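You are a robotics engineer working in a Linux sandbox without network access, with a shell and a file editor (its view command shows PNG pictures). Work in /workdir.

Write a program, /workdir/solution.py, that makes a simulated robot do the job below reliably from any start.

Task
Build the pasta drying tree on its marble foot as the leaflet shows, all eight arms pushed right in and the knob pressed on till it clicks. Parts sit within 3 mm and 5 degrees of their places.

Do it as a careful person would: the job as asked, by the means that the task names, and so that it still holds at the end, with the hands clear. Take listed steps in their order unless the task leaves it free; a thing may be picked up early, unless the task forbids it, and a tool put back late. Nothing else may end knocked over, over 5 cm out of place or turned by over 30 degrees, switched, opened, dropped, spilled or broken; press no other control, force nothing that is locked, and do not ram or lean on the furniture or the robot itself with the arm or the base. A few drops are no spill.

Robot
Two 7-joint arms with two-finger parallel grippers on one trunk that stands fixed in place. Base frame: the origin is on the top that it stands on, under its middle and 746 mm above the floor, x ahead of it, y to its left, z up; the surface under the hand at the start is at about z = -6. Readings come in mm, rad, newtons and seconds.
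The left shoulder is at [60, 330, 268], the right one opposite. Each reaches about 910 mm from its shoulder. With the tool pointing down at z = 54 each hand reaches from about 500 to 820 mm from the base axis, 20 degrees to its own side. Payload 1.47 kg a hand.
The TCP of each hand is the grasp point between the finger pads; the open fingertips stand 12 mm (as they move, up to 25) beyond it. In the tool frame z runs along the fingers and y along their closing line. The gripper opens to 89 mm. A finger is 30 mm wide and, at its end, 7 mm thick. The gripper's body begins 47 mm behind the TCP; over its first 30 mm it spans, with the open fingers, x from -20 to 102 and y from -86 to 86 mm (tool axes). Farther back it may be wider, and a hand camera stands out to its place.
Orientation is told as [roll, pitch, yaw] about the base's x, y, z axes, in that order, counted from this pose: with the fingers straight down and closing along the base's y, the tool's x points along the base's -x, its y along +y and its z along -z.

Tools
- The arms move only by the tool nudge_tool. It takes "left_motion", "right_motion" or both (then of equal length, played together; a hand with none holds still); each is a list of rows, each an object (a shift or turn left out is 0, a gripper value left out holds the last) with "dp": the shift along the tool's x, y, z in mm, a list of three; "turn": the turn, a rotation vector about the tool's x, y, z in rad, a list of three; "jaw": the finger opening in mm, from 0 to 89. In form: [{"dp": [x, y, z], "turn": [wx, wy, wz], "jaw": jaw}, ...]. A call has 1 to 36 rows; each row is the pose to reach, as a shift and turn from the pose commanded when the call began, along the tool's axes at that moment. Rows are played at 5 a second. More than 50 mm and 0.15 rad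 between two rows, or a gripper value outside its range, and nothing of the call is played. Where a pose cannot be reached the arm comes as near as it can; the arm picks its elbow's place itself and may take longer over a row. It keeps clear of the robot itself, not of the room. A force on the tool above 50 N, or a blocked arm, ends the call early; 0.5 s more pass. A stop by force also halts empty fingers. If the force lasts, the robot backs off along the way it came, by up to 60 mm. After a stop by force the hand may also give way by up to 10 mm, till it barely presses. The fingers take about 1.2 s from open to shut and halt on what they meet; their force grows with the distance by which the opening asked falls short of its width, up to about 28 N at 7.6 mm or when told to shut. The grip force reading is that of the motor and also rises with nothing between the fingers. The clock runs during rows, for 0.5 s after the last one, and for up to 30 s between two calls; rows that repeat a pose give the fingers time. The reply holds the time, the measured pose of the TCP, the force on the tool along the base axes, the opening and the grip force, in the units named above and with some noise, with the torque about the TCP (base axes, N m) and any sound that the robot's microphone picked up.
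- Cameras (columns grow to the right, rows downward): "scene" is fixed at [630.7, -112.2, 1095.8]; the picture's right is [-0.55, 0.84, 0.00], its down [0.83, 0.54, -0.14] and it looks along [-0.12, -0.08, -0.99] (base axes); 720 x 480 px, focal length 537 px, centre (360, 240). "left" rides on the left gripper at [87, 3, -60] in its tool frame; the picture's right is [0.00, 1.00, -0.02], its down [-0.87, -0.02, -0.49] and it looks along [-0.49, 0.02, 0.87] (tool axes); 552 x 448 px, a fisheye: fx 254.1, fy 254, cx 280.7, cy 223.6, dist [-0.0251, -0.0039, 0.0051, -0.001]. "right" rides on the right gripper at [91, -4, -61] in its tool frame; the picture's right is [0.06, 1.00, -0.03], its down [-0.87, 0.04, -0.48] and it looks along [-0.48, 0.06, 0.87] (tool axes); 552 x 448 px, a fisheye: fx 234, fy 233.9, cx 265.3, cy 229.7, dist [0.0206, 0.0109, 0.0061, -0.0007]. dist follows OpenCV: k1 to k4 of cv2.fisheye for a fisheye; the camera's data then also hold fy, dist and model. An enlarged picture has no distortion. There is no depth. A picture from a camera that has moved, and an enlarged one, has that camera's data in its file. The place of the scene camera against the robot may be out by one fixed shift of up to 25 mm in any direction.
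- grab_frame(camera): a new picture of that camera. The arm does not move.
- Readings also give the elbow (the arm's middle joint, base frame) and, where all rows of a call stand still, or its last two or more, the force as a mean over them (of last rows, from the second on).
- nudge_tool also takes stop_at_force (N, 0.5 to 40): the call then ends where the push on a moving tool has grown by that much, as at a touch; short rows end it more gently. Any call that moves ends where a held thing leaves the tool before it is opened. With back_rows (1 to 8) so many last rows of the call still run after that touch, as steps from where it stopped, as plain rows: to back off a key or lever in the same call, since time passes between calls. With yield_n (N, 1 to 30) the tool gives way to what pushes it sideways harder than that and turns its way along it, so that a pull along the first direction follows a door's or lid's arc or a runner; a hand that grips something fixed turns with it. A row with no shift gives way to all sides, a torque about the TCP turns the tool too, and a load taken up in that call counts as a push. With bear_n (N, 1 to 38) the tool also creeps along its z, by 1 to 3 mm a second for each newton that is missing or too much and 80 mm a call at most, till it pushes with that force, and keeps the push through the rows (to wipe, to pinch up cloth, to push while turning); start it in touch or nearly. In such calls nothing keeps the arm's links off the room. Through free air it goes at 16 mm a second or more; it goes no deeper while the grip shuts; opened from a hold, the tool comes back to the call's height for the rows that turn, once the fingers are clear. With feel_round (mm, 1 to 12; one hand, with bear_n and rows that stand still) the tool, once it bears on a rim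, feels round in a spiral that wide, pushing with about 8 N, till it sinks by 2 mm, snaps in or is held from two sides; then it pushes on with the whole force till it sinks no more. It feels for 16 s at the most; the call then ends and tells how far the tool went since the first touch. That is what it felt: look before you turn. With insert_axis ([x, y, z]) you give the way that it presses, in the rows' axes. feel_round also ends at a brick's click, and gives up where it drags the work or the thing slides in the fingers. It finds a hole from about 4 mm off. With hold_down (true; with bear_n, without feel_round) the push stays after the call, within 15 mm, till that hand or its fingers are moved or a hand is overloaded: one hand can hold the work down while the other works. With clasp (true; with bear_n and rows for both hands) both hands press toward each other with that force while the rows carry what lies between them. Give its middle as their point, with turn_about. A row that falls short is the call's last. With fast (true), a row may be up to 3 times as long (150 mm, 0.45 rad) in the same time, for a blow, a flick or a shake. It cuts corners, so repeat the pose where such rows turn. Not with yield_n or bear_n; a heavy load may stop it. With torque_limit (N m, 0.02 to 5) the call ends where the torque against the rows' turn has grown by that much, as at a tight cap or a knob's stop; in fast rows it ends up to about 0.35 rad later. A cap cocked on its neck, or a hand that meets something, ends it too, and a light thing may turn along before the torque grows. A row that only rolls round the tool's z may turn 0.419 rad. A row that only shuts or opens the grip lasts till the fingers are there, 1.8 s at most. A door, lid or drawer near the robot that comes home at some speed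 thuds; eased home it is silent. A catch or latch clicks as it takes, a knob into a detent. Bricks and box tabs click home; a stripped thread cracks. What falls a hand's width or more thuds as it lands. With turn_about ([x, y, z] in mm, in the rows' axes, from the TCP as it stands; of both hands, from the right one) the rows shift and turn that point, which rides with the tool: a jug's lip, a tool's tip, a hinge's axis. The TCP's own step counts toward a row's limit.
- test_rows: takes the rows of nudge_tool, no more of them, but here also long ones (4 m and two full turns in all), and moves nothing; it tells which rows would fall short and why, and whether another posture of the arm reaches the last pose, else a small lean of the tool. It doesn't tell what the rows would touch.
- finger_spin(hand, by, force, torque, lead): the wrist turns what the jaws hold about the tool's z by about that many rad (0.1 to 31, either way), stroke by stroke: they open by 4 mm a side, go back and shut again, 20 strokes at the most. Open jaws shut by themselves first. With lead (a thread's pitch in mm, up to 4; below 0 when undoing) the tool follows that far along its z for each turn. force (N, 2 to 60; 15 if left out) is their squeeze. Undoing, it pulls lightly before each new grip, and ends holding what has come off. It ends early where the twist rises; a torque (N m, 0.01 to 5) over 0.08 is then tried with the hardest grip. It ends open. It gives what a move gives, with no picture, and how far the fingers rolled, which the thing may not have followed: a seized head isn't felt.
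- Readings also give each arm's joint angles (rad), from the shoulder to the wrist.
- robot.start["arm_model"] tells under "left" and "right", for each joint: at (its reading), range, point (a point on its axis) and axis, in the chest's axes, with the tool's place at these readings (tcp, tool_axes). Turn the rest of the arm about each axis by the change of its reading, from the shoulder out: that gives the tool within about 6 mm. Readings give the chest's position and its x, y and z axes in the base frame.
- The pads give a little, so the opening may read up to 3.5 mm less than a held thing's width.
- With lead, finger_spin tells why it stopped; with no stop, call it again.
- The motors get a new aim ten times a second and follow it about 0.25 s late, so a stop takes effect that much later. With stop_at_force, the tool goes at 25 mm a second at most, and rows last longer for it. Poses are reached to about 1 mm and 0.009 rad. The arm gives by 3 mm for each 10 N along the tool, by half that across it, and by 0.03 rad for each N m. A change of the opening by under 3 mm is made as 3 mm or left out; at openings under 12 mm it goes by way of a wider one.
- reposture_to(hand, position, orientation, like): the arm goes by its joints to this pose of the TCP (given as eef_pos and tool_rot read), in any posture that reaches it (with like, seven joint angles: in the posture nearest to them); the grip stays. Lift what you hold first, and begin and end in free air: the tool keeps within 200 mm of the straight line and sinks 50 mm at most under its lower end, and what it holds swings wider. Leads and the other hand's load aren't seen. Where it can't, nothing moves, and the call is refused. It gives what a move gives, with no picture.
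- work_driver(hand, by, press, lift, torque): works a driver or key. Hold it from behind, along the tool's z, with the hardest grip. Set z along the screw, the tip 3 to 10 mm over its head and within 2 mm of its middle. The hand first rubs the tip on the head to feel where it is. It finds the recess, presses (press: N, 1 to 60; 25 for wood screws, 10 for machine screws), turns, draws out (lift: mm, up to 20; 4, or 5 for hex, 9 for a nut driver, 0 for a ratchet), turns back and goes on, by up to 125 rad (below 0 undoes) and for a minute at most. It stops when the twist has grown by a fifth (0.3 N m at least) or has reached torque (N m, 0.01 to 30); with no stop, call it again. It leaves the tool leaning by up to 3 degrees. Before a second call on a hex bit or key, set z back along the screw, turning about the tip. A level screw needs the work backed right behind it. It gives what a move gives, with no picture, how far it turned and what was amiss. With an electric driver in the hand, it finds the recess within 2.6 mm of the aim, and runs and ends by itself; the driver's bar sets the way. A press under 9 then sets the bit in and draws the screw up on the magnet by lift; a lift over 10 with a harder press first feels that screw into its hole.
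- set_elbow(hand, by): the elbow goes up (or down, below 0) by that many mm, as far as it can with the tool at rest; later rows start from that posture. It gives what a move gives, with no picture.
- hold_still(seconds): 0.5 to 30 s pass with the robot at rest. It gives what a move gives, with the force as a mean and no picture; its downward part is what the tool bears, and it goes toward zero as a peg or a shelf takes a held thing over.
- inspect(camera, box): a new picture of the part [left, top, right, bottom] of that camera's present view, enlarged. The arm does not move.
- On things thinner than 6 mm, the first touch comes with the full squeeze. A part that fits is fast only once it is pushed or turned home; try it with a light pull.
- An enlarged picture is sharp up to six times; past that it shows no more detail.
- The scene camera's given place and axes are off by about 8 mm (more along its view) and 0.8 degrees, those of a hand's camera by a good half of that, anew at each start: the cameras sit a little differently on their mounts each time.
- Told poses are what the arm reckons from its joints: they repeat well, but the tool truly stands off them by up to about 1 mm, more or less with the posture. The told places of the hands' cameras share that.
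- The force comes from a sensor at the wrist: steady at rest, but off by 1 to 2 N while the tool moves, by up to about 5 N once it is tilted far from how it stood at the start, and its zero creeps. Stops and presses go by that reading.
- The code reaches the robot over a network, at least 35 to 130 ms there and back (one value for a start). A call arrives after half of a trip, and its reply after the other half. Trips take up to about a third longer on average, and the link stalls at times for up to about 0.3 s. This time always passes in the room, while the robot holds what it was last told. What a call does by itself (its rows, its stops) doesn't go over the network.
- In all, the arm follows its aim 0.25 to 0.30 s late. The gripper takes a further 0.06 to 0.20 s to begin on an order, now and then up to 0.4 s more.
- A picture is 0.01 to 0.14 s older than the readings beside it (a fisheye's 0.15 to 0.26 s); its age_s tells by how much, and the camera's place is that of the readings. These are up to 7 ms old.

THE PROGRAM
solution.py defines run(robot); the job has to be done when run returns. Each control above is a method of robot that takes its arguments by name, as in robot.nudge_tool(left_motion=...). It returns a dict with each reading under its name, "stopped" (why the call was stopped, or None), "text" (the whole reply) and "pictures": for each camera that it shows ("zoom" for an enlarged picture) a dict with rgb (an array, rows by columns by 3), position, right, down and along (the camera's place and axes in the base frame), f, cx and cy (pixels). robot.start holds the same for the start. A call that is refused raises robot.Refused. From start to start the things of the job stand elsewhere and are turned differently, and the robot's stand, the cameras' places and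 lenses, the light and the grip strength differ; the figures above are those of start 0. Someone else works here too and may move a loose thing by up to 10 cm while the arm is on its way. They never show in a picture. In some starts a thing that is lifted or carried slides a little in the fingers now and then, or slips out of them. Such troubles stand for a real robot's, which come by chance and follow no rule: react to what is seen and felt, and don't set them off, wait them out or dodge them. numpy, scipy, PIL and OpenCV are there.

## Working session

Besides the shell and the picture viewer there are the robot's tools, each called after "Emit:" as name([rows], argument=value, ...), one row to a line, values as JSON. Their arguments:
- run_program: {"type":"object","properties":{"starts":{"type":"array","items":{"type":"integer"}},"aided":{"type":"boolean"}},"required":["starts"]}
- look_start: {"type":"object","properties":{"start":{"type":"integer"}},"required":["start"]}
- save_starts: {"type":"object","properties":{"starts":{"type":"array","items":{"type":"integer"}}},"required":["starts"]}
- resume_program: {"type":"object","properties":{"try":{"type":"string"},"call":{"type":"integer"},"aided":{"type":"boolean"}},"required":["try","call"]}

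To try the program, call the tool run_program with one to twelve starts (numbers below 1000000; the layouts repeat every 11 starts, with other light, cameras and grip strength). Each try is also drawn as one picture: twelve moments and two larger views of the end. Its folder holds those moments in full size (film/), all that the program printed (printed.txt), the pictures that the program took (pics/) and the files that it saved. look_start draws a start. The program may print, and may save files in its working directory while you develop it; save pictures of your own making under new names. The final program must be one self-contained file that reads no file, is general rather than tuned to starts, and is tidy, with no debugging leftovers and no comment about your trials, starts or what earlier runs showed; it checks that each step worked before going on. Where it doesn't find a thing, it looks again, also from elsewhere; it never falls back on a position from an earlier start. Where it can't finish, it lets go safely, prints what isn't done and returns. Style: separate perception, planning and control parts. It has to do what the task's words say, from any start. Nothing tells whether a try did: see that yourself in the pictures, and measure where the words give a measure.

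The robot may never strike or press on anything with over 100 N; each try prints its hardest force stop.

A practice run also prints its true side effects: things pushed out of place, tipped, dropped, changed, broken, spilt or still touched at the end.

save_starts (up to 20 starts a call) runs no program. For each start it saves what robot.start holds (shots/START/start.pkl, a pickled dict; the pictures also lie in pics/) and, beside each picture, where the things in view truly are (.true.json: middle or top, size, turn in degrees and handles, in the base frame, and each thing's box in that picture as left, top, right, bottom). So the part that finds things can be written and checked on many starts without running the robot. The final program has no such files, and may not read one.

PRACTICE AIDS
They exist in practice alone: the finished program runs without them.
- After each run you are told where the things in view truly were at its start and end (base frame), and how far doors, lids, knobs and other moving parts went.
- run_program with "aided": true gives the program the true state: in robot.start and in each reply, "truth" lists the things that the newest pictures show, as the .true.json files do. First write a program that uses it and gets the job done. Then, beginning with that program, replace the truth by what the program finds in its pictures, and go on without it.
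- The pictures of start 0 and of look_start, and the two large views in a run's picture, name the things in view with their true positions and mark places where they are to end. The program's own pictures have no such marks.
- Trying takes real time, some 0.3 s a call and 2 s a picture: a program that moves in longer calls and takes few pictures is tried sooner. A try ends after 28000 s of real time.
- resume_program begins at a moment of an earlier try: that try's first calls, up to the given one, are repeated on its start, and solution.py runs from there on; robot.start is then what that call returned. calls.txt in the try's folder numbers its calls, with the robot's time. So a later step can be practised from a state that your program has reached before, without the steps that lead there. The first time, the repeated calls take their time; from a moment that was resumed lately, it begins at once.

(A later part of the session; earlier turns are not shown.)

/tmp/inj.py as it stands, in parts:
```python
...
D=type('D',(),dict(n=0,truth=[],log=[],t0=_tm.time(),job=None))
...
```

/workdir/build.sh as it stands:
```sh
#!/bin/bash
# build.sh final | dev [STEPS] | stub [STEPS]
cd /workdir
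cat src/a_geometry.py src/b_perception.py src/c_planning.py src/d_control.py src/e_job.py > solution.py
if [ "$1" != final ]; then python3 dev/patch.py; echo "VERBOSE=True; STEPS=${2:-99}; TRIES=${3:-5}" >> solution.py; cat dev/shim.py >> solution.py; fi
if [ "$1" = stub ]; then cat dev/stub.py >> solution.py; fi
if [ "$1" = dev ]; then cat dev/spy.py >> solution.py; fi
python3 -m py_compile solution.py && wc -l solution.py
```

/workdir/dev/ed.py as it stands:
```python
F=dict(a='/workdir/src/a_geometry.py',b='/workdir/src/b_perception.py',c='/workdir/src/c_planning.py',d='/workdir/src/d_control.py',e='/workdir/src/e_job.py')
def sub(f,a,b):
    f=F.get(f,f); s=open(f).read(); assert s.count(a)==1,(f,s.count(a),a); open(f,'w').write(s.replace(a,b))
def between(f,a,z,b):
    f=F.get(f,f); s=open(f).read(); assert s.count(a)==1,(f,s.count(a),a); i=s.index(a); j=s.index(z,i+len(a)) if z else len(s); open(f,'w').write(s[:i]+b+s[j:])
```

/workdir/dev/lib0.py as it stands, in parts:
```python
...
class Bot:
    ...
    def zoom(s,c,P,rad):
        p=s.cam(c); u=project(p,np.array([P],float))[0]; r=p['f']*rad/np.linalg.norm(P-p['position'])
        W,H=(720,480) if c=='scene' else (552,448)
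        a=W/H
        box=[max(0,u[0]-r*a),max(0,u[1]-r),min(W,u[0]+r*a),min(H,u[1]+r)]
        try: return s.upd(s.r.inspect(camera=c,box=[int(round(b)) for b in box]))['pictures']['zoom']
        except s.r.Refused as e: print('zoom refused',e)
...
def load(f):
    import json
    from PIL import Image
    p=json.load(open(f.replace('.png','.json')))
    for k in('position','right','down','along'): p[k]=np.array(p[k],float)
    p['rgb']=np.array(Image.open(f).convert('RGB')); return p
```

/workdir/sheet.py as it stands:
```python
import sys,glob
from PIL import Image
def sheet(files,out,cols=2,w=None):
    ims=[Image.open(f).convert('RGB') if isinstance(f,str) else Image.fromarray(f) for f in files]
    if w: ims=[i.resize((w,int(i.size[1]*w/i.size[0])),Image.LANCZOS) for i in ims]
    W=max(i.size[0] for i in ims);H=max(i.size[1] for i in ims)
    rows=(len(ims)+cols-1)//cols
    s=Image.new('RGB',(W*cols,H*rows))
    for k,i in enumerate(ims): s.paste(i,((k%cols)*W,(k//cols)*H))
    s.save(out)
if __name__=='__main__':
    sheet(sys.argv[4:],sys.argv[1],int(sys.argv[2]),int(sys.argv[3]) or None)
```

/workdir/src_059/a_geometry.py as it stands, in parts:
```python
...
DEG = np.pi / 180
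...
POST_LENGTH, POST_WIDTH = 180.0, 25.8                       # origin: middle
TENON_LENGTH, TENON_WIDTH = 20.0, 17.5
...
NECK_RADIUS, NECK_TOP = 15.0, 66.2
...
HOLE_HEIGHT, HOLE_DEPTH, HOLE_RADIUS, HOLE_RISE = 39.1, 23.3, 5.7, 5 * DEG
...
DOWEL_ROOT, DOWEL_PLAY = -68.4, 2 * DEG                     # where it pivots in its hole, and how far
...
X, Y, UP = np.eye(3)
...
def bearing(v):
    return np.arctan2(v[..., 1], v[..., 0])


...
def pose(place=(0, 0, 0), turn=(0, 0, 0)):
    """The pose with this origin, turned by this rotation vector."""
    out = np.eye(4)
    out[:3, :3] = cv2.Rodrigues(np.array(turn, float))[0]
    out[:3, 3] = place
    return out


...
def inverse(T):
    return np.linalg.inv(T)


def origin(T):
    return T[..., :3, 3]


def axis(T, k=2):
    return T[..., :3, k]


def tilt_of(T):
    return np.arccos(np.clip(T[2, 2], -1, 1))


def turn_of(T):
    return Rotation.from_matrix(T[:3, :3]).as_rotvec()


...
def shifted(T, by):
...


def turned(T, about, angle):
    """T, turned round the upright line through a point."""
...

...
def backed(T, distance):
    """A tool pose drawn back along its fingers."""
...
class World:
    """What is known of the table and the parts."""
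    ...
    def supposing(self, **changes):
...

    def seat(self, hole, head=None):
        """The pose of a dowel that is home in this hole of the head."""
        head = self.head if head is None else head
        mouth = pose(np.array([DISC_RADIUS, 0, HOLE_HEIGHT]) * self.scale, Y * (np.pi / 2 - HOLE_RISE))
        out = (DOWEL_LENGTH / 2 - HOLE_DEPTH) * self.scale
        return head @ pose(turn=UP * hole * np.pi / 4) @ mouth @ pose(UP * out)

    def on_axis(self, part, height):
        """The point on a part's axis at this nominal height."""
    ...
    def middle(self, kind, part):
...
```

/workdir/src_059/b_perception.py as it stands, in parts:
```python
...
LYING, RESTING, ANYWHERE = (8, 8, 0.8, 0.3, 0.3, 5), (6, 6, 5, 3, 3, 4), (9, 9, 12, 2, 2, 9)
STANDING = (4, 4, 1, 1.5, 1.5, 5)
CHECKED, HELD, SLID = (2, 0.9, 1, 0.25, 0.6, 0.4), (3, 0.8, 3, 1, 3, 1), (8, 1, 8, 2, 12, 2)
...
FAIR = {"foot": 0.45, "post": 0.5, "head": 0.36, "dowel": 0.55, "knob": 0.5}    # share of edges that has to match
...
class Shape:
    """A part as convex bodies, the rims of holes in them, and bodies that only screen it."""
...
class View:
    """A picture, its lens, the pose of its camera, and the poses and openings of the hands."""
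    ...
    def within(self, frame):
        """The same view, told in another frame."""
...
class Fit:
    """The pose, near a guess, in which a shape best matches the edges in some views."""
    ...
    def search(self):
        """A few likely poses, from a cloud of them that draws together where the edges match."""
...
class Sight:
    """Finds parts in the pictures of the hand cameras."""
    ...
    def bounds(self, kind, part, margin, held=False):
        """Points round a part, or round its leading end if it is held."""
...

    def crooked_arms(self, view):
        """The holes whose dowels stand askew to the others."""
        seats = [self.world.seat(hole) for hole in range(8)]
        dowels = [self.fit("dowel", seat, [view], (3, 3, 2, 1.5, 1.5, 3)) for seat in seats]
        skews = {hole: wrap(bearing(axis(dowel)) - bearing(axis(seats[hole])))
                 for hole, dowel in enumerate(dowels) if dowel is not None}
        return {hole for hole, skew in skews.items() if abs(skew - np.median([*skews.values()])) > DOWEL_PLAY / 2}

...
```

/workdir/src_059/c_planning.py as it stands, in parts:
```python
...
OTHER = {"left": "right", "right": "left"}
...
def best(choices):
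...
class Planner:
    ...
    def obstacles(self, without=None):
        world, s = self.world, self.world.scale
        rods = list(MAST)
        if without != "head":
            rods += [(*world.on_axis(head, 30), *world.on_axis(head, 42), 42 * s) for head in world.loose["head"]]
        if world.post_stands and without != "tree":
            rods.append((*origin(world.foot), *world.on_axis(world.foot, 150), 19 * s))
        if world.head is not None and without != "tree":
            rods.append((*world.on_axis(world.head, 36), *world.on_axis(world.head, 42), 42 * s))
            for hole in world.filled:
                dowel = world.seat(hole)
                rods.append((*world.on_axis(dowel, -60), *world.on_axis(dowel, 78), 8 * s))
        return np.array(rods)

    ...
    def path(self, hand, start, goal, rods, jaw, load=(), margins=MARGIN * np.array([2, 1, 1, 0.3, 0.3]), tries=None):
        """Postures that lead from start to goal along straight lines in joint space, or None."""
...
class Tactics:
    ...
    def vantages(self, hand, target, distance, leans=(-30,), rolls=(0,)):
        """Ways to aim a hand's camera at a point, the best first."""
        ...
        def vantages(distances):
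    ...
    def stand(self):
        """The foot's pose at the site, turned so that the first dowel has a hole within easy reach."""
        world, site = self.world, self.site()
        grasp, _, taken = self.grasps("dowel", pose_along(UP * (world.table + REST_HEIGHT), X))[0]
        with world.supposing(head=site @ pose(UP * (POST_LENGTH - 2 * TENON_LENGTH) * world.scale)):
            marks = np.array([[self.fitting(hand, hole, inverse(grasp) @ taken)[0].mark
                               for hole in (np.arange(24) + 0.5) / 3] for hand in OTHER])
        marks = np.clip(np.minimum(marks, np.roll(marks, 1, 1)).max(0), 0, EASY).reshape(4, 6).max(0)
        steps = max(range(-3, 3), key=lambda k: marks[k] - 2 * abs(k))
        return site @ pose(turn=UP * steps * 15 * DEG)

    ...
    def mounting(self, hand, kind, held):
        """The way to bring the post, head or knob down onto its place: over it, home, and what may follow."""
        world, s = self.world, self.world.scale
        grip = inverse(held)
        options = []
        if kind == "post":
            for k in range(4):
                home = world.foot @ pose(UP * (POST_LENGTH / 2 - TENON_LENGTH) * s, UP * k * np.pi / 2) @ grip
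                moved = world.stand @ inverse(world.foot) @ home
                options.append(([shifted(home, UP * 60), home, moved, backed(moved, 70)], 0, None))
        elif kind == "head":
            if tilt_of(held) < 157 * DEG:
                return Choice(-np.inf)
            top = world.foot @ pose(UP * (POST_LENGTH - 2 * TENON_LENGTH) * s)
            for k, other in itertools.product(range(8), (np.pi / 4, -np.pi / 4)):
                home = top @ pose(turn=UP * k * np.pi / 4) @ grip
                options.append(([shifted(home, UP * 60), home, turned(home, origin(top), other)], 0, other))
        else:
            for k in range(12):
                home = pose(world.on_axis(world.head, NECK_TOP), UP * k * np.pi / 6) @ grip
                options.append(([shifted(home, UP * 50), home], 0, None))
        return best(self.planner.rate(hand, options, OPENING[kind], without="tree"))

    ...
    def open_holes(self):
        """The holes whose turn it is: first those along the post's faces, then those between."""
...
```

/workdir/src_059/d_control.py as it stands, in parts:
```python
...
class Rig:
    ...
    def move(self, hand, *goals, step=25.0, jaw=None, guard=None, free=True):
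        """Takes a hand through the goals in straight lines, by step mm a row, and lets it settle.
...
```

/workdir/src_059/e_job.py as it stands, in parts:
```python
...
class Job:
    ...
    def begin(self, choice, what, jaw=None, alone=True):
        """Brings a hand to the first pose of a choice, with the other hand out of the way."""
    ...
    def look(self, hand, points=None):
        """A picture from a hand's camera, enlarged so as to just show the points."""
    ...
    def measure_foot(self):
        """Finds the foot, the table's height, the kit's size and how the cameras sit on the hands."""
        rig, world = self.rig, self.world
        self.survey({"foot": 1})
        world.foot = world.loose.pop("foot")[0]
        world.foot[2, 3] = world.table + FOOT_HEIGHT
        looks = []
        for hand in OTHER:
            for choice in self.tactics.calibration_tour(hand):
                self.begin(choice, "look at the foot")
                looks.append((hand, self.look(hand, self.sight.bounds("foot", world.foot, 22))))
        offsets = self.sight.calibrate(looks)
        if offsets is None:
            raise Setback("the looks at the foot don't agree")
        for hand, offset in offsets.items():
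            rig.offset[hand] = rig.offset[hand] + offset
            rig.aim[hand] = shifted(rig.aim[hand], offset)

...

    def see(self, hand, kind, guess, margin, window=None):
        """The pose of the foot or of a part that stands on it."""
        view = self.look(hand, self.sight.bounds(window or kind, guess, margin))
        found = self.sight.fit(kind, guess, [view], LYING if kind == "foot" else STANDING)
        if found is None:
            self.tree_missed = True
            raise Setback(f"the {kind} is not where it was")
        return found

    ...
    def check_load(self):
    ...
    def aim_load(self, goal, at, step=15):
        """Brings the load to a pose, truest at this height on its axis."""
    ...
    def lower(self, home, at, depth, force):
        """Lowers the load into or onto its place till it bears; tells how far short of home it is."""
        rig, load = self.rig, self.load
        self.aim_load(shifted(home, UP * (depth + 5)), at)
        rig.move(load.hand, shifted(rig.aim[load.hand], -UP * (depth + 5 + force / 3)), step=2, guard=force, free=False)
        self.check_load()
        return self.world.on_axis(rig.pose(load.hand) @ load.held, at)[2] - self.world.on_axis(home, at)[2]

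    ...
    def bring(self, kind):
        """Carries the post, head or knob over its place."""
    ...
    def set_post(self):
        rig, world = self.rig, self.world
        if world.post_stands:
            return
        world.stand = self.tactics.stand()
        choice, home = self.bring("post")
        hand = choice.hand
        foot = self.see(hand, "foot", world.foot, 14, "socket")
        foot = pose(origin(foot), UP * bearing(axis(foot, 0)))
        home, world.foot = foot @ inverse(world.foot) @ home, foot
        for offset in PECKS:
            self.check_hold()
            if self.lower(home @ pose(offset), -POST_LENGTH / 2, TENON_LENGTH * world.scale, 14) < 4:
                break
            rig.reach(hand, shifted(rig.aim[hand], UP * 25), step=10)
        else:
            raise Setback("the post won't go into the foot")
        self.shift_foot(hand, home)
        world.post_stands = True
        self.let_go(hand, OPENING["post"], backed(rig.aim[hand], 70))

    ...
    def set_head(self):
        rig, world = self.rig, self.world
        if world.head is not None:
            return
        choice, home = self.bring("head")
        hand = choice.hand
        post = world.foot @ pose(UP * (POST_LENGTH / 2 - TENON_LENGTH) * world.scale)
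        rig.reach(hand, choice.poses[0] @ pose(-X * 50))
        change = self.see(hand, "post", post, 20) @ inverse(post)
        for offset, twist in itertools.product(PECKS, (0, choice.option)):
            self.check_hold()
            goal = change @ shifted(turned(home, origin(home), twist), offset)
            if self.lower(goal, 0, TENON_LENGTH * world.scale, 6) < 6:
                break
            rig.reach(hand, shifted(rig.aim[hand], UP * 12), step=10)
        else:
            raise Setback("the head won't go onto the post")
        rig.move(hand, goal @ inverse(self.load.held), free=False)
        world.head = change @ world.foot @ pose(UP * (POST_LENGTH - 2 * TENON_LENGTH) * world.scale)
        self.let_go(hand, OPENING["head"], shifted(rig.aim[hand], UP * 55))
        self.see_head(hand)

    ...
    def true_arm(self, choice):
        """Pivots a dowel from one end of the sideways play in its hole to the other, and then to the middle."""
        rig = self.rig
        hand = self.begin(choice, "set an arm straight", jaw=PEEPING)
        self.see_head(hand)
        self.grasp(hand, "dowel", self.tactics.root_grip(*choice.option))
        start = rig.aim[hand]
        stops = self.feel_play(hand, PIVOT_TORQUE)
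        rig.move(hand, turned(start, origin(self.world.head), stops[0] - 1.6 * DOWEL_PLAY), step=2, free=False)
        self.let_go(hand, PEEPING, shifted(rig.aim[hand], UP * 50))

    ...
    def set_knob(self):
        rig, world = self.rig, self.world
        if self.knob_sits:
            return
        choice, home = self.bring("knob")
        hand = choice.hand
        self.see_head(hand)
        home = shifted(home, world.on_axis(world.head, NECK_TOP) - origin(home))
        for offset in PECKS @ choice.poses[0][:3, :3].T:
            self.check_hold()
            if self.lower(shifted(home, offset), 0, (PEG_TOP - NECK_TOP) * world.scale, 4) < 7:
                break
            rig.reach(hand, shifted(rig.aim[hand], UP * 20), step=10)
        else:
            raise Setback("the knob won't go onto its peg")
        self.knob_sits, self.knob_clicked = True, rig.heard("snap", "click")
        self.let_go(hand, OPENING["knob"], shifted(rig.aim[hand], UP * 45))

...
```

```bash
cd /workdir && ./build.sh final >/dev/null; awk '/## the_head/{f=1} f' runs/060_start105/printed.txt | grep -av " rep \|^ *$" | cut -c1-170 | sed 's/M \[[^]]*\]//' | head -48; ls runs/059_start105/pics | grep -E "^1[0-9][0-9]_.*png" | tr '\n' ' '
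```

```text
## the_head call 130 t 191.9 real 250
   . 134 close_in nud r 198.3 [ 464.5 -350.1  170.2] F [ 1.1 -0.1 -0.1]  o 54.4  
   . 135 locate nud r 200.0 [ 464.3 -405.3  170. ] F [0.7 0.1 0.3]  o 54.4  
   . 137 locate nud r 201.7 [ 464.3 -350.6  170.2] F [0.5 0.4 0.2]  o 54.4  
  fit locate head n [136, 138] mark 0.71 at [ 462.2 -354.5   -7.7] moved [-2.6 -4.3 -0.5] [ 0.  -0.1 -0.1] err [0.1 0.5 0.2] yaw -0.2 tilt 0.1/0
  fit   found head [ 462.2 -354.5   -7.7] tilt 0
   . 139 take nud r 205.3 [ 461.9 -354.8  109.9] F [ 0.7 -0.2  0.1]  o 49.6  
   . 140 grasp nud r 208.9 [ 462.4 -355.    71.8] F [ 0.6 -0.1  0.2]  o 49.6  
   . 141 grasp nud r 210.7 [ 462.5 -355.    72. ] F [ 0.6 -0.1  0.4]  o 29.6  
   . 142 take nud r 213.3 [ 461.9 -354.8  109.9] F [ 0.6  0.1 -1. ]  o 29.6  
   . 143 take nud r 215.2 [ 461.8 -354.8  170.3] F [ 0.5 -0.  -0.8]  o 29.6  
   . 146 bring nud r 220.4 [ 409.6 -110.4  298.8] F [ 0.6 -0.2 -0.7]  o 29.6  
   . 147 set_head nud r 222.0 [ 361.1 -123.6  299.1] F [ 0.4 -0.1 -1.1]  o 29.6  
  fit set_head post n [148] mark 0.58 at [ 411.4 -109.2   88.7] moved [2.4 0.2 0. ] [-0.1 -0.2  0.7] err [ 0.4  0.8 -0.3] yaw 0.1 tilt 0.2/0
  fit check_hold head n [149] mark 0.74 at [ 360.2 -123.6  213.7] moved [-0.7 -0.1  5.6] [0.  0.5 1. ] err [ 0.5  0.5 -0.4] yaw 0.4 tilt 0.3/0
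   . 150 aim_load nud r 225.1 [ 411.1 -109.9  269.7] F [ 1.1  0.  -1.2]  o 29.6  
   . 151 lower nud r 228.9 [ 411.6 -109.6  244.9] F [ 0.6 -0.2  2.3]  o 29.6  
   . 152 set_head nud r 230.1 [ 411.6 -109.6  244.9] F [0.8 0.1 0.2]  o 29.6  
   . 153 let_go nud r 232.0 [ 411.6 -109.6  244.9] F [ 0.8  0.1 -0.1]  o 50.0  
   . 154 let_go nud r 233.6 [ 411.3 -110.   300. ] F [ 0.5 -0.   0.9]  o 50.0  
  fit see_head head n [155] mark 0.73 at [ 411.5 -109.5  159.7] moved [ 0.4 -0.1  0.3] [0.1 0.2 0. ] err [ 0.5  0.5 -0.4] yaw 0.2 tilt 0.1/0
## end call 155 t 233.6 real 316 cpu 26 filled 0
100_zoom.png 101_zoom.png 111_zoom.png 114_zoom.png 125_zoom.png 126_zoom.png 142_zoom.png 144_zoom.png 156_zoom.png 157_zoom.png 163_zoom.png 168_zoom.png 173_zoom.png 179_zoom.png 184_zoom.png 190_zoom.png 196_zoom.png 
```

```bash
cd /workdir && P=runs/059_start105/pics; ls $P | grep -E "^[23][0-9][0-9]_.*png" | head -32 | tr '\n' ' '; python3 sheet.py pics/s.png 4 330 $P/144_zoom.png $P/156_zoom.png $P/157_zoom.png $P/163_zoom.png $P/168_zoom.png $P/196_zoom.png $(ls $P/2[0-9][0-9]_zoom.png | sed -n '15p;16p')
```

```text
201_zoom.png 206_zoom.png 211_zoom.png 217_zoom.png 222_zoom.png 227_zoom.png 232_zoom.png 238_zoom.png 243_zoom.png 248_zoom.png 254_zoom.png 259_zoom.png 265_zoom.png 270_zoom.png 280_zoom.png 281_zoom.png 286_zoom.png 292_zoom.png 297_right.png 298_zoom.png 299_zoom.png 300_zoom.png 304_right.png 305_zoom.png 309_right.png 310_zoom.png 311_zoom.png 317_left.png 318_zoom.png 319_zoom.png 324_right.png 325_zoom.png 
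```

View /workdir/pics/s.png

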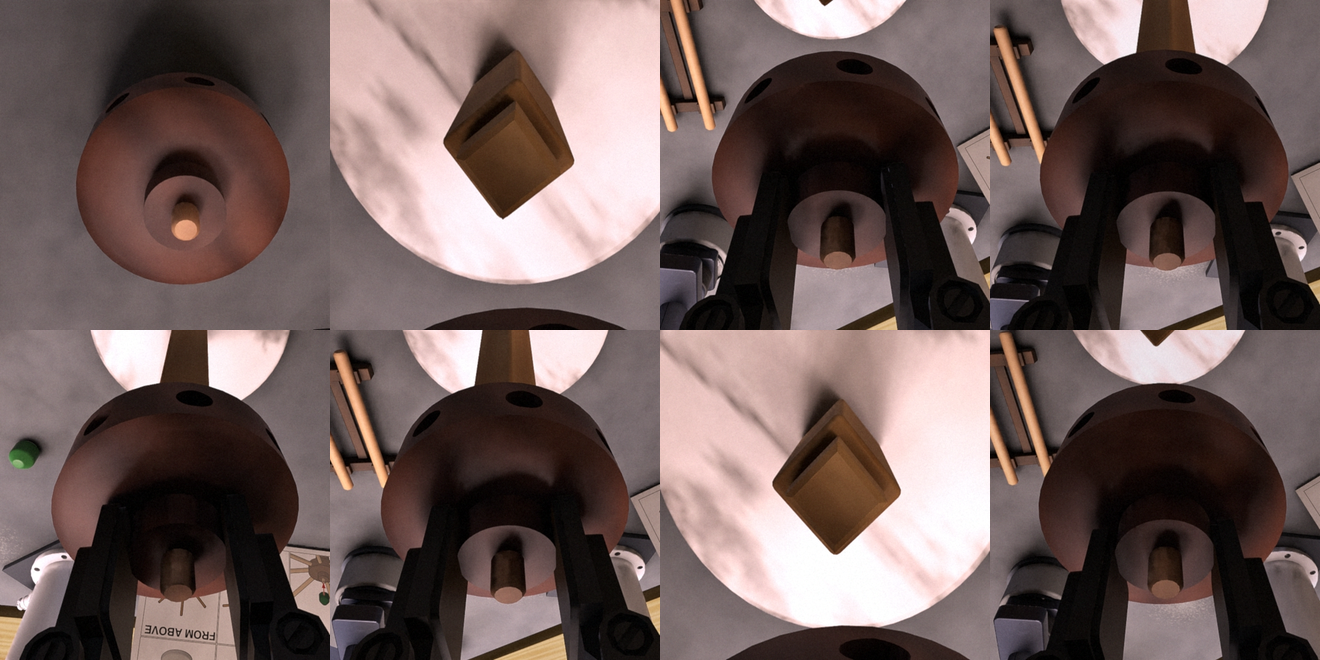

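```bash
cd /workdir && export OMP_NUM_THREADS=1 OPENBLAS_NUM_THREADS=1 && cat > dev/refit105.py <<'E'
import pickle,json,sys
from PIL import Image
exec(''.join(open('/workdir/src/'+f).read() for f in('a_geometry.py','b_perception.py')))
np.set_printoptions(precision=1,suppress=True,linewidth=200)
e=[e for e in pickle.load(open('runs/060_start105/log.pkl','rb')) if e['f']=='state' and e['step']==4][0]
w=World(); vars(w).update(e['world'])
def pic(n,run='059_start105',name='zoom'):
    p=json.load(open(f'runs/{run}/pics/{n:03d}_{name}.json')); p['rgb']=np.array(Image.open(f'runs/{run}/pics/{n:03d}_{name}.png').convert('RGB')); return p
def cam(p): return pose(p['position'],Rotation.from_matrix(np.column_stack([p[k] for k in('right','down','along')])).as_rotvec())
log=pickle.load(open('runs/060_start105/log.pkl','rb'))
import glob
v=[x for x in log if x.get('views') and x['views'][0]['n']==148][0]['views'][0]
cands=[json.load(open(f)) for f in glob.glob('runs/060_start105/pics/*zoom.json')]
p=min(cands,key=lambda p:np.linalg.norm(origin(cam(p))-origin(v['camera'])))
tool=shifted(v['hands'][1][0],-e['offset']['right']); M0=inverse(tool)@cam(p)
def view(n):
    p=pic(n); t=shifted(cam(p)@inverse(M0),e['offset']['right'])
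    return View(p,t@e['mounts']['right'],[(t,29.6)]),t
if __name__=='__main__':
  post=w.foot@pose(UP*70*w.scale); print('guess',origin(post),bearing(axis(post,0))/DEG%90)
  for n in(156,280):
    V,t=view(n); f=Fit(Shape('post',w),post,[V],STANDING); print(n,'post',round(f.mark,2),origin(f.part),'top',w.on_axis(f.part,90),'yaw %.1f'%(bearing(axis(f.part,0))/DEG%90),'tilt %.1f'%(tilt_of(f.part)/DEG))
  V=[view(n)[0] for n in(142,144)]; f=Fit(Shape('head',w),w.loose['head'][0],V,LYING); print('loose',round(f.mark,2),origin(f.part),bearing(axis(f.part,0))/DEG%45)
  held=inverse(pose(origin(f.part)+UP*79.7)@pose(turn=turn_of(view(144)[1])))@f.part
  for n in(157,163,168,173,179,184,190,196,227,265,270,281,286,292):
    V,t=view(n); f=Fit(Shape('head',w),held,[V.within(t)],HELD); held=f.part; H=t@held
    print(n,round(f.mark,2),origin(held),'world',origin(H),'yaw %.1f'%(bearing(axis(H,0))/DEG%90),'tilt %.1f'%(tilt_of(H)/DEG),'tool yaw %.1f'%(bearing(axis(t,0))/DEG))
E
python3 dev/refit105.py
```

```text
guess [ 409.  -109.5   88.7] 48.4543997317608
156 post 0.56 [ 407.7 -108.6   88.5] top [ 412.6 -110.7  179.3] yaw 48.6 tilt 3.4
280 post 0.69 [ 406.5 -109.6   88.8] top [ 413.  -109.4  179.5] yaw 51.2 tilt 4.1
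loose 0.62 [ 462.2 -354.5   -8.2] 32.681331553366014
157 0.75 [ 0.5  0.4 79.5] world [ 361.4 -123.9  219.5] yaw 3.7 tilt 0.4 tool yaw 15.7
163 0.71 [ 1.4  0.2 79.5] world [ 411.7 -109.4  179.5] yaw 3.7 tilt 5.0 tool yaw 15.7
168 0.72 [ 1.5  0.2 79.5] world [ 410.6 -109.9  192.5] yaw 48.2 tilt 5.4 tool yaw 60.3
173 0.72 [ 2.2  0.1 79.5] world [ 413.6 -109.5  179.1] yaw 3.9 tilt 5.0 tool yaw 15.8
179 0.69 [ 1.8  0.1 79.5] world [ 412.8 -110.7  191.4] yaw 48.5 tilt 5.9 tool yaw 60.5
184 0.7 [ 2.5  0.1 79.5] world [ 410.1 -109.7  180.6] yaw 3.5 tilt 5.1 tool yaw 15.5
190 0.71 [ 2.6  0.1 79.5] world [ 409.2 -109.9  193. ] yaw 49.0 tilt 5.5 tool yaw 61.0
196 0.7 [ 2.5  0.1 79.5] world [ 411.2 -107.8  181.8] yaw 3.7 tilt 5.8 tool yaw 15.6
227 0.71 [ 7.6  0.7 79.5] world [ 407.1 -110.2  193.6] yaw 3.5 tilt 5.4 tool yaw 10.7
265 0.7 [ 8.7 -0.  82.7] world [ 412.8 -111.9  189.3] yaw 48.9 tilt 6.0 tool yaw 58.6
270 0.74 [ 8.7  0.  82.7] world [ 409.9 -108.2  192.7] yaw 3.1 tilt 5.5 tool yaw 12.9
281 0.73 [ 8.7  0.  82.7] world [ 360.7 -120.4  219.8] yaw 3.2 tilt 0.2 tool yaw 13.0
286 0.74 [ 8.8 -0.  82.7] world [ 411.1 -110.2  191.9] yaw 6.0 tilt 3.4 tool yaw 15.8
292 0.72 [ 8.5  0.4 89.9] world [ 411.4 -109.5  175.7] yaw 50.4 tilt 3.6 tool yaw 61.3
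```

```bash
cd /workdir && cat > dev/tol.py <<'E'
"""tolerance check from the rounded true end positions: lines 'start foot(x y z yaw) post(..) head(..) 8 dowels knob'"""
import sys,numpy as np
wrap=lambda a,p:(a+p/2)%p-p/2
for l in sys.stdin:
    v=np.array(l.replace(',',' ').split(),float)
    if not len(v): continue
    n,v=int(v[0]),v[1:].reshape(-1,4); F,P,H,D,K=v[0],v[1],v[2],v[3:11],v[11]; s=(K[2]-F[2])/233.6
    d=D[:,:3]-H[:3]; az=np.degrees(np.arctan2(d[:,1],d[:,0])); off=wrap(az-H[3],45); off-=np.clip(np.median(off),-.5,.5)
    E=np.column_stack([np.hypot(d[:,0],d[:,1])-97.2*s,np.radians(off)*97.2*s,d[:,2]-5.2*s]); e=np.linalg.norm(E,axis=1)
    print(n,'s%.2f'%s,'post %.0f/%.0f'%(np.hypot(*(P-F)[:2]),wrap(P[3]-F[3],90)),'head %.0f/%.0f'%(np.hypot(*(H-F)[:2]),wrap(H[3]-P[3],90)),'knob dz %.1f'%(K[2]-H[2]-42.1*s),'arms',np.sort(e)[::-1][:3].round(1),'worst',E[e.argmax()].round(1),'yaw',np.abs(wrap(D[:,3]-H[3],45)).max(),'dz',E[:,2].min().round(1),E[:,2].max().round(1))
E
python3 dev/tol.py <<'E'
100 393 -95 4 45 393 -95 83 -47 393 -95 188 -45 394 -1 193 89 459 -29 192 45 458 -162 191 -46 392 -188 194 -91 326 -160 192 -136 327 -28 192 135 486 -96 193 179 300 -94 192 -1 393 -95 228 40
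101 367 -100 6 -46 367 -100 84 133 367 -100 185 133 370 -10 189 88 458 -104 189 -3 305 -34 188 -47 301 -162 188 43 433 -38 188 -137 429 -166 188 133 277 -97 189 -2 366 -192 188 90 367 -100 224 166
102 240 68 4 -94 240 68 90 -6 240 68 203 -4 139 76 207 -5 341 60 207 175 232 -32 207 85 248 169 206 -95 163 3 206 40 305 -9 209 130 175 145 208 -50 317 133 208 -140 240 68 246 -129
103 266 83 9 91 266 83 97 -91 266 83 212 0 163 83 216 0 267 185 215 -91 369 82 216 179 267 -20 215 -90 193 10 215 45 339 10 216 135 194 155 216 -45 339 155 217 -136 266 83 256 135
104 341 -155 7 -65 341 -155 84 -157 341 -155 186 -155 309 -241 192 -110 255 -123 192 160 258 -193 191 25 378 -238 190 114 303 -72 190 -66 424 -117 189 -155 372 -70 192 -110 426 -187 191 159 341 -155 226 160
106 432 -72 9 67 432 -72 88 155 432 -72 191 -113 466 -158 196 -69 347 -106 195 21 396 -157 195 -113 348 -35 195 -24 517 -109 194 -23 469 12 195 67 518 -39 194 21 399 13 196 112 432 -72 231 -6
107 242 13 5 -173 242 13 88 -85 242 13 196 7 317 -47 201 141 302 89 201 -129 181 -63 200 52 230 110 200 97 338 25 199 7 253 -83 201 -84 145 2 201 6 166 74 202 -39 242 13 238 -20
108 291 -52 5 168 291 -52 92 -104 291 -52 206 -12 346 -139 211 -58 205 -107 211 -148 236 34 210 123 269 -152 210 -103 313 48 210 -102 391 -74 210 168 192 -30 210 -13 377 3 213 -147 291 -52 250 136
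109 350 -129 7 -110 350 -129 87 -22 350 -129 191 -110 390 -214 196 -65 266 -169 197 25 311 -44 196 -65 263 -97 196 -20 438 -162 196 159 383 -42 195 -110 318 -217 195 70 435 -90 196 -156 350 -129 232 171
110 350 -174 6 116 350 -174 86 -64 350 -174 190 -154 438 -204 196 162 434 -133 194 26 319 -262 196 71 380 -86 195 -109 309 -90 193 -64 266 -215 194 -154 391 -258 193 116 262 -144 193 161 350 -174 230 -168
114 264 81 9 95 264 81 97 -87 264 81 212 4 162 74 216 4 367 88 216 -176 271 -22 215 94 257 183 215 -86 342 13 216 139 332 159 217 -131 197 3 216 49 186 148 218 -41 264 81 256 129
E
python3 - <<'E'
import json,glob,re
for r in sorted(glob.glob('/workdir/runs/059_*')):
    out=[]
    fs=sorted(glob.glob(r+'/pics/*_zoom.json'),key=lambda f:int(re.search(r'/(\d+)_zoom',f)[1]))
    for f in fs[-45:]:
        p=json.load(open(f))
        if p['position'][2]>500: out.append(int(re.search(r'/(\d+)_zoom',f)[1]))
    print(r[-3:],out,end='; ')
E
```

```text
100 s0.96 post 0/-2 head 0/2 knob dz -0.4 arms [2.1 1.3 1.3] worst [ 0.1 -0.6 -2. ] yaw 1.0 dz -2.0 1.0
101 s0.93 post 0/-1 head 0/0 knob dz -0.3 arms [2.9 1.9 1.9] worst [ 1.3  1.8 -1.9] yaw 2.0 dz -1.9 -0.9
102 s1.04 post 0/-2 head 0/2 knob dz -0.6 arms [2.5 2.5 1.5] worst [ 0.6 -0.1 -2.4] yaw 1.0 dz -2.4 0.6
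103 s1.06 post 0/-2 head 0/1 knob dz -0.5 arms [2.8 2.7 2.5] worst [-0.8 -1.  -2.5] yaw 1.0 dz -2.5 -0.5
104 s0.94 post 0/-2 head 0/2 knob dz 0.5 arms [1.9 1.4 1.3] worst [ 0.2  0.  -1.9] yaw 1.0 dz -1.9 1.1
106 s0.95 post 0/-2 head 0/2 knob dz -0.0 arms [2.1 2.  1.3] worst [-0.3 -0.8 -1.9] yaw 1.0 dz -1.9 0.1
107 s1.00 post 0/-2 head 0/2 knob dz 0.0 arms [2.4 1.7 1.4] worst [-0.2  1.1 -2.2] yaw 1.0 dz -2.2 0.8
108 s1.05 post 0/-2 head 0/2 knob dz -0.2 arms [1.6 1.6 1.5] worst [-0.5 -0.2 -1.5] yaw 1.0 dz -1.5 1.5
109 s0.96 post 0/-2 head 0/2 knob dz 0.4 arms [1.7 1.4 1.1] worst [-0.6  1.2  1. ] yaw 1.0 dz -1.0 1.0
110 s0.96 post 0/0 head 0/0 knob dz -0.4 arms [2. 2. 2.] worst [-0.2  0.3 -2. ] yaw 1.0 dz -2.0 1.0
114 s1.06 post 0/-2 head 0/1 knob dz -0.5 arms [2.6 2.5 1.7] worst [-0.5  0.  -2.5] yaw 0.0 dz -2.5 0.5
100 [925]; 101 [969, 984, 998]; 102 [824]; 103 [783]; 104 [742]; 105 []; 106 [838]; 107 [842]; 108 [962, 977, 991]; 109 [785]; 110 [996]; 114 [786, 801]; 
```

```bash
cd /workdir && export OMP_NUM_THREADS=1 OPENBLAS_NUM_THREADS=1 && cat > dev/skews.py <<'E'
import json,sys
from PIL import Image
exec(''.join(open('/workdir/src/'+f).read() for f in('a_geometry.py','b_perception.py')))
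np.set_printoptions(precision=1,suppress=True,linewidth=200)
run=sys.argv[1]; x,y,z,yaw,s=map(float,sys.argv[2].split(','))
w=World(); w.scale=s; w.filled=set(range(8))
for n in sys.argv[3:]:
    p=json.load(open(f'runs/{run}/pics/{n}_zoom.json')); p['rgb']=np.array(Image.open(f'runs/{run}/pics/{n}_zoom.png').convert('RGB'))
    V=View(p,pose(p['position'],Rotation.from_matrix(np.column_stack([p[k] for k in('right','down','along')])).as_rotvec()))
    f=Fit(Shape('head',w),pose([x,y,z-38.8*s],UP*yaw*DEG),[V],STANDING); w.head=f.part
    fs=[Fit(Shape('dowel',w),w.seat(h),[V],(3,3,2,1.5,1.5,3)) for h in range(8)]
    sk=np.array([wrap(bearing(axis(f.part))-bearing(axis(w.seat(h))))/DEG for h,f in enumerate(fs)])
    print(run,n,'az',np.array([round(bearing(axis(w.seat(h)))/DEG) for h in range(8)]),'skew',sk-np.median(sk))
E
python3 dev/skews.py 059_start101 367,-100,185,133,0.935 969 984 998; python3 dev/skews.py 059_start108 291,-52,206,-12,1.05 962 977 991; python3 dev/skews.py 059_start114 264,81,212,4,1.055 786 801
```

```text
059_start101 969 az [ 136 -179 -134  -89  -44    1   46   91] skew [-0.4 -0.5 -0.1  2.3  0.2 -0.9  0.3  0.1]
059_start101 984 az [ 135 -180 -135  -89  -44    1   46   91] skew [-0.3 -0.5 -0.1  2.2  0.3 -0.8  0.3  0.1]
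059_start101 998 az [ 137 -178 -133  -88  -43    2   47   92] skew [-0.4 -0.5 -0.1  1.4  0.2 -0.8  0.3  0.1]
059_start108 962 az [  -9   36   81  126  171 -144  -99  -54] skew [-0.2  0.3  0.3  0.1 -0.1  0.  -0.  -1. ]
059_start108 977 az [  -9   36   81  126  171 -144  -99  -54] skew [-0.3  0.1  0.3  0.2  0.  -0.  -0.  -1.1]
059_start108 991 az [  -9   36   81  126  171 -144  -99  -54] skew [-0.2  0.1  0.2  0.1  0.  -0.  -0.1 -0.8]
059_start114 786 az [   8   53   98  143 -172 -127  -82  -37] skew [ 0.1  0.8  0.3  0.9 -0.2 -0.2 -0.1 -0.2]
059_start114 801 az [   8   53   98  143 -172 -127  -82  -37] skew [ 0.1  0.8  0.4  0.6 -0.1 -0.2 -0.1 -0.1]
```

```bash
cd /workdir && export OMP_NUM_THREADS=1 OPENBLAS_NUM_THREADS=1 && cat > /tmp/e2.py <<'E'
import sys; sys.path.insert(0,'dev')
from ed import *
sub('a','''    def seat(self, hole, head=None):''','''    def home(self, kind, foot=None):
        """The pose of the post or the head when it is in its place."""
        height = {"post": POST_LENGTH / 2 - TENON_LENGTH, "head": POST_LENGTH - 2 * TENON_LENGTH}[kind]
        return (self.foot if foot is None else foot) @ pose(UP * height * self.scale)

    def seat(self, hole, head=None):''')
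sub('b','''    def crooked_arms(self, view):''','''    def fit_landed(self, kind, home, view):
        """The pose of a part that is in its place or perched over it; None if it is not clearly there."""
        shape = Shape(kind, self.world)
        fit = max((Fit(shape, home @ pose(UP * rise * self.world.scale), [view], STANDING)
                   for rise in (0, 4, TENON_LENGTH)), key=lambda fit: fit.mark)
        return fit.part if fit.mark > max(FAIR[kind], 0.5) else None

    def crooked_arms(self, view):''')
sub('c','with world.supposing(head=site @ pose(UP * (POST_LENGTH - 2 * TENON_LENGTH) * world.scale)):','with world.supposing(head=world.home("head", site)):')
sub('c','home = world.foot @ pose(UP * (POST_LENGTH / 2 - TENON_LENGTH) * s, UP * k * np.pi / 2) @ grip','home = world.home("post") @ pose(turn=UP * k * np.pi / 2) @ grip')
sub('c','top = world.foot @ pose(UP * (POST_LENGTH - 2 * TENON_LENGTH) * s)','top = world.home("head")')
sub('c','''        world, s = self.world, self.world.scale
        grip = inverse(held)
        options = []
''','''        world, grip, options = self.world, inverse(held), []
''')
sub('e','''    def see(self, hand, kind, guess, margin, window=None):''','''    def landed(self, kind, home):
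        """The pose of a part that has slipped out of the fingers over its place and stayed there, or None."""
        world = self.world
        if self.load or world.loose[kind] or all(np.linalg.norm(spot - home[:2, 3]) > 70 for spot in world.missed):
            return None
        choice = best(choice for hand in OTHER
                      for choice in self.tactics.vantages(hand, world.middle(kind, home), 300, (-8, 8)))
        hand = self.begin(choice, f"look for the {kind}", jaw=89)
        return self.sight.fit_landed(kind, home, self.look(hand, self.sight.bounds(kind, home, 40)))

    def see(self, hand, kind, guess, margin, window=None):''')
sub('e','''        self.aim_load(shifted(home, UP * (depth + 5)), at)
        rig.move(load.hand, shifted(rig.aim[load.hand], -UP * (depth + 5 + force / 3)), step=2, guard=force, free=False)
''','''        self.aim_load(home @ pose(UP * (depth + 5)), at)
        down = -axis(home) * (depth + 5 + force / 3)
        rig.move(load.hand, shifted(rig.aim[load.hand], down), step=2, guard=force, free=False)
''')
sub('e','''        if world.post_stands:
            return
        world.stand = self.tactics.stand()''','''        if world.post_stands or self.landed("post", world.home("post")) is not None:
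            world.post_stands = True
            return
        world.stand = self.tactics.stand()''')
sub('e','''        if world.head is not None:
            return
        choice, home = self.bring("head")
        hand = choice.hand
        post = world.foot @ pose(UP * (POST_LENGTH / 2 - TENON_LENGTH) * world.scale)
''','''        landed = self.landed("head", world.home("head"))
        if landed is not None and landed[2, 3] > world.home("head")[2, 3] + 6:
            world.loose["head"] = [landed]
        elif landed is not None:
            world.head = landed
        if world.head is not None:
            return
        choice, home = self.bring("head")
        hand, post = choice.hand, world.home("post")
''')
sub('e','if self.lower(goal, 0, TENON_LENGTH * world.scale, 6) < 6:','if self.lower(goal, 0, TENON_LENGTH * world.scale, 6) < 11:')
sub('e','world.head = change @ world.foot @ pose(UP * (POST_LENGTH - 2 * TENON_LENGTH) * world.scale)','world.head = change @ world.home("head")')
sub('e','''        rig, world = self.rig, self.world
        if self.proud is not None:
''','''        rig, world = self.rig, self.world
        for hole in self.tactics.open_holes():
            if self.proud is None and self.landed("dowel", world.seat(hole) @ pose(UP * HOLE_DEPTH / 2)) is not None:
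                world.filled.add(hole)
                self.proud = hole
        if self.proud is not None:
''')
sub('e','''        """Pivots a dowel from one end of the sideways play in its hole to the other, and then to the middle."""''','''        """Pivots a dowel from one end of the sideways play in its hole to the other, and then to the middle.
        A slack one pivots sooner than the head turns, and so overshoots; the last turn back centres it."""''')
sub('e','''        rig.move(hand, turned(start, origin(self.world.head), stops[0] - 1.6 * DOWEL_PLAY), step=2, free=False)
''','''        for short in (1.6 * DOWEL_PLAY, 2.6 * DOWEL_PLAY):
            rig.move(hand, turned(start, origin(self.world.head), stops[0] - short), step=2, free=False)
''')
sub('e','''        if self.knob_sits:
            return
''','''        if self.knob_sits or self.landed("knob", pose(world.on_axis(world.head, NECK_TOP))) is not None:
            return
''')
E
python3 /tmp/e2.py && cat > dev/inj2.py <<'E'

# ---- injected slips at the place
_done=set()
def _slip(job,key):
    if key in _done: return
    _done.add(key); L=job.load; rig=job.rig; print('INJECT',key)
    rig.grip(L.hand,{'dowel':26}.get(L.kind,50)); rig.move(L.hand,backed(rig.aim[L.hand],50 if L.kind=='post' else 35)); rig.grip(L.hand,0); job.check_load()
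_lower=Job.lower
def lower(self,home,at,depth,force):
    r=_lower(self,home,at,depth,force); print('    lowered',round(r,1),'tilt',round(tilt_of(home)/DEG,1))
    if r<7 or self.load.kind=='head': _slip(self,(self.load.kind,bool(r<11)))
    return r
Job.lower=lower
_feed=Job.feed
def feed(self,out,depth):
    r=_feed(self,out,depth)
    if r[0]>5 and len(self.world.filled) in(0,6): _slip(self,('dowel',len(self.world.filled)))
    return r
Job.feed=feed
_fl=Sight.fit_landed
def fit_landed(self,kind,home,view):
    r=_fl(self,kind,home,view); print('LANDED',kind,None if r is None else origin(r)-origin(home)); return r
Sight.fit_landed=fit_landed
E
grep -n "world.stand" src/*.py | cut -c1-140; awk 'length>120' src/*.py
```

```text
src/c_planning.py:567:                moved = world.stand @ inverse(world.foot) @ home
src/e_job.py:377:        world.stand = self.tactics.stand()
src/e_job.py:398:        shift, angle = origin(world.stand) - origin(world.foot), turn_of(inverse(world.foot) @ world.stand)[2]
src/e_job.py:453:        homeward = np.clip(origin(world.stand) - origin(world.head), -15, 15) * [1, 1, 0]
```

```bash
cd /workdir && ./build.sh dev 99 8 && cat dev/inj2.py >> solution.py && python3 -m py_compile solution.py && rm -rf src_061 && cp -r src src_061
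```

```text
2540 solution.py
```

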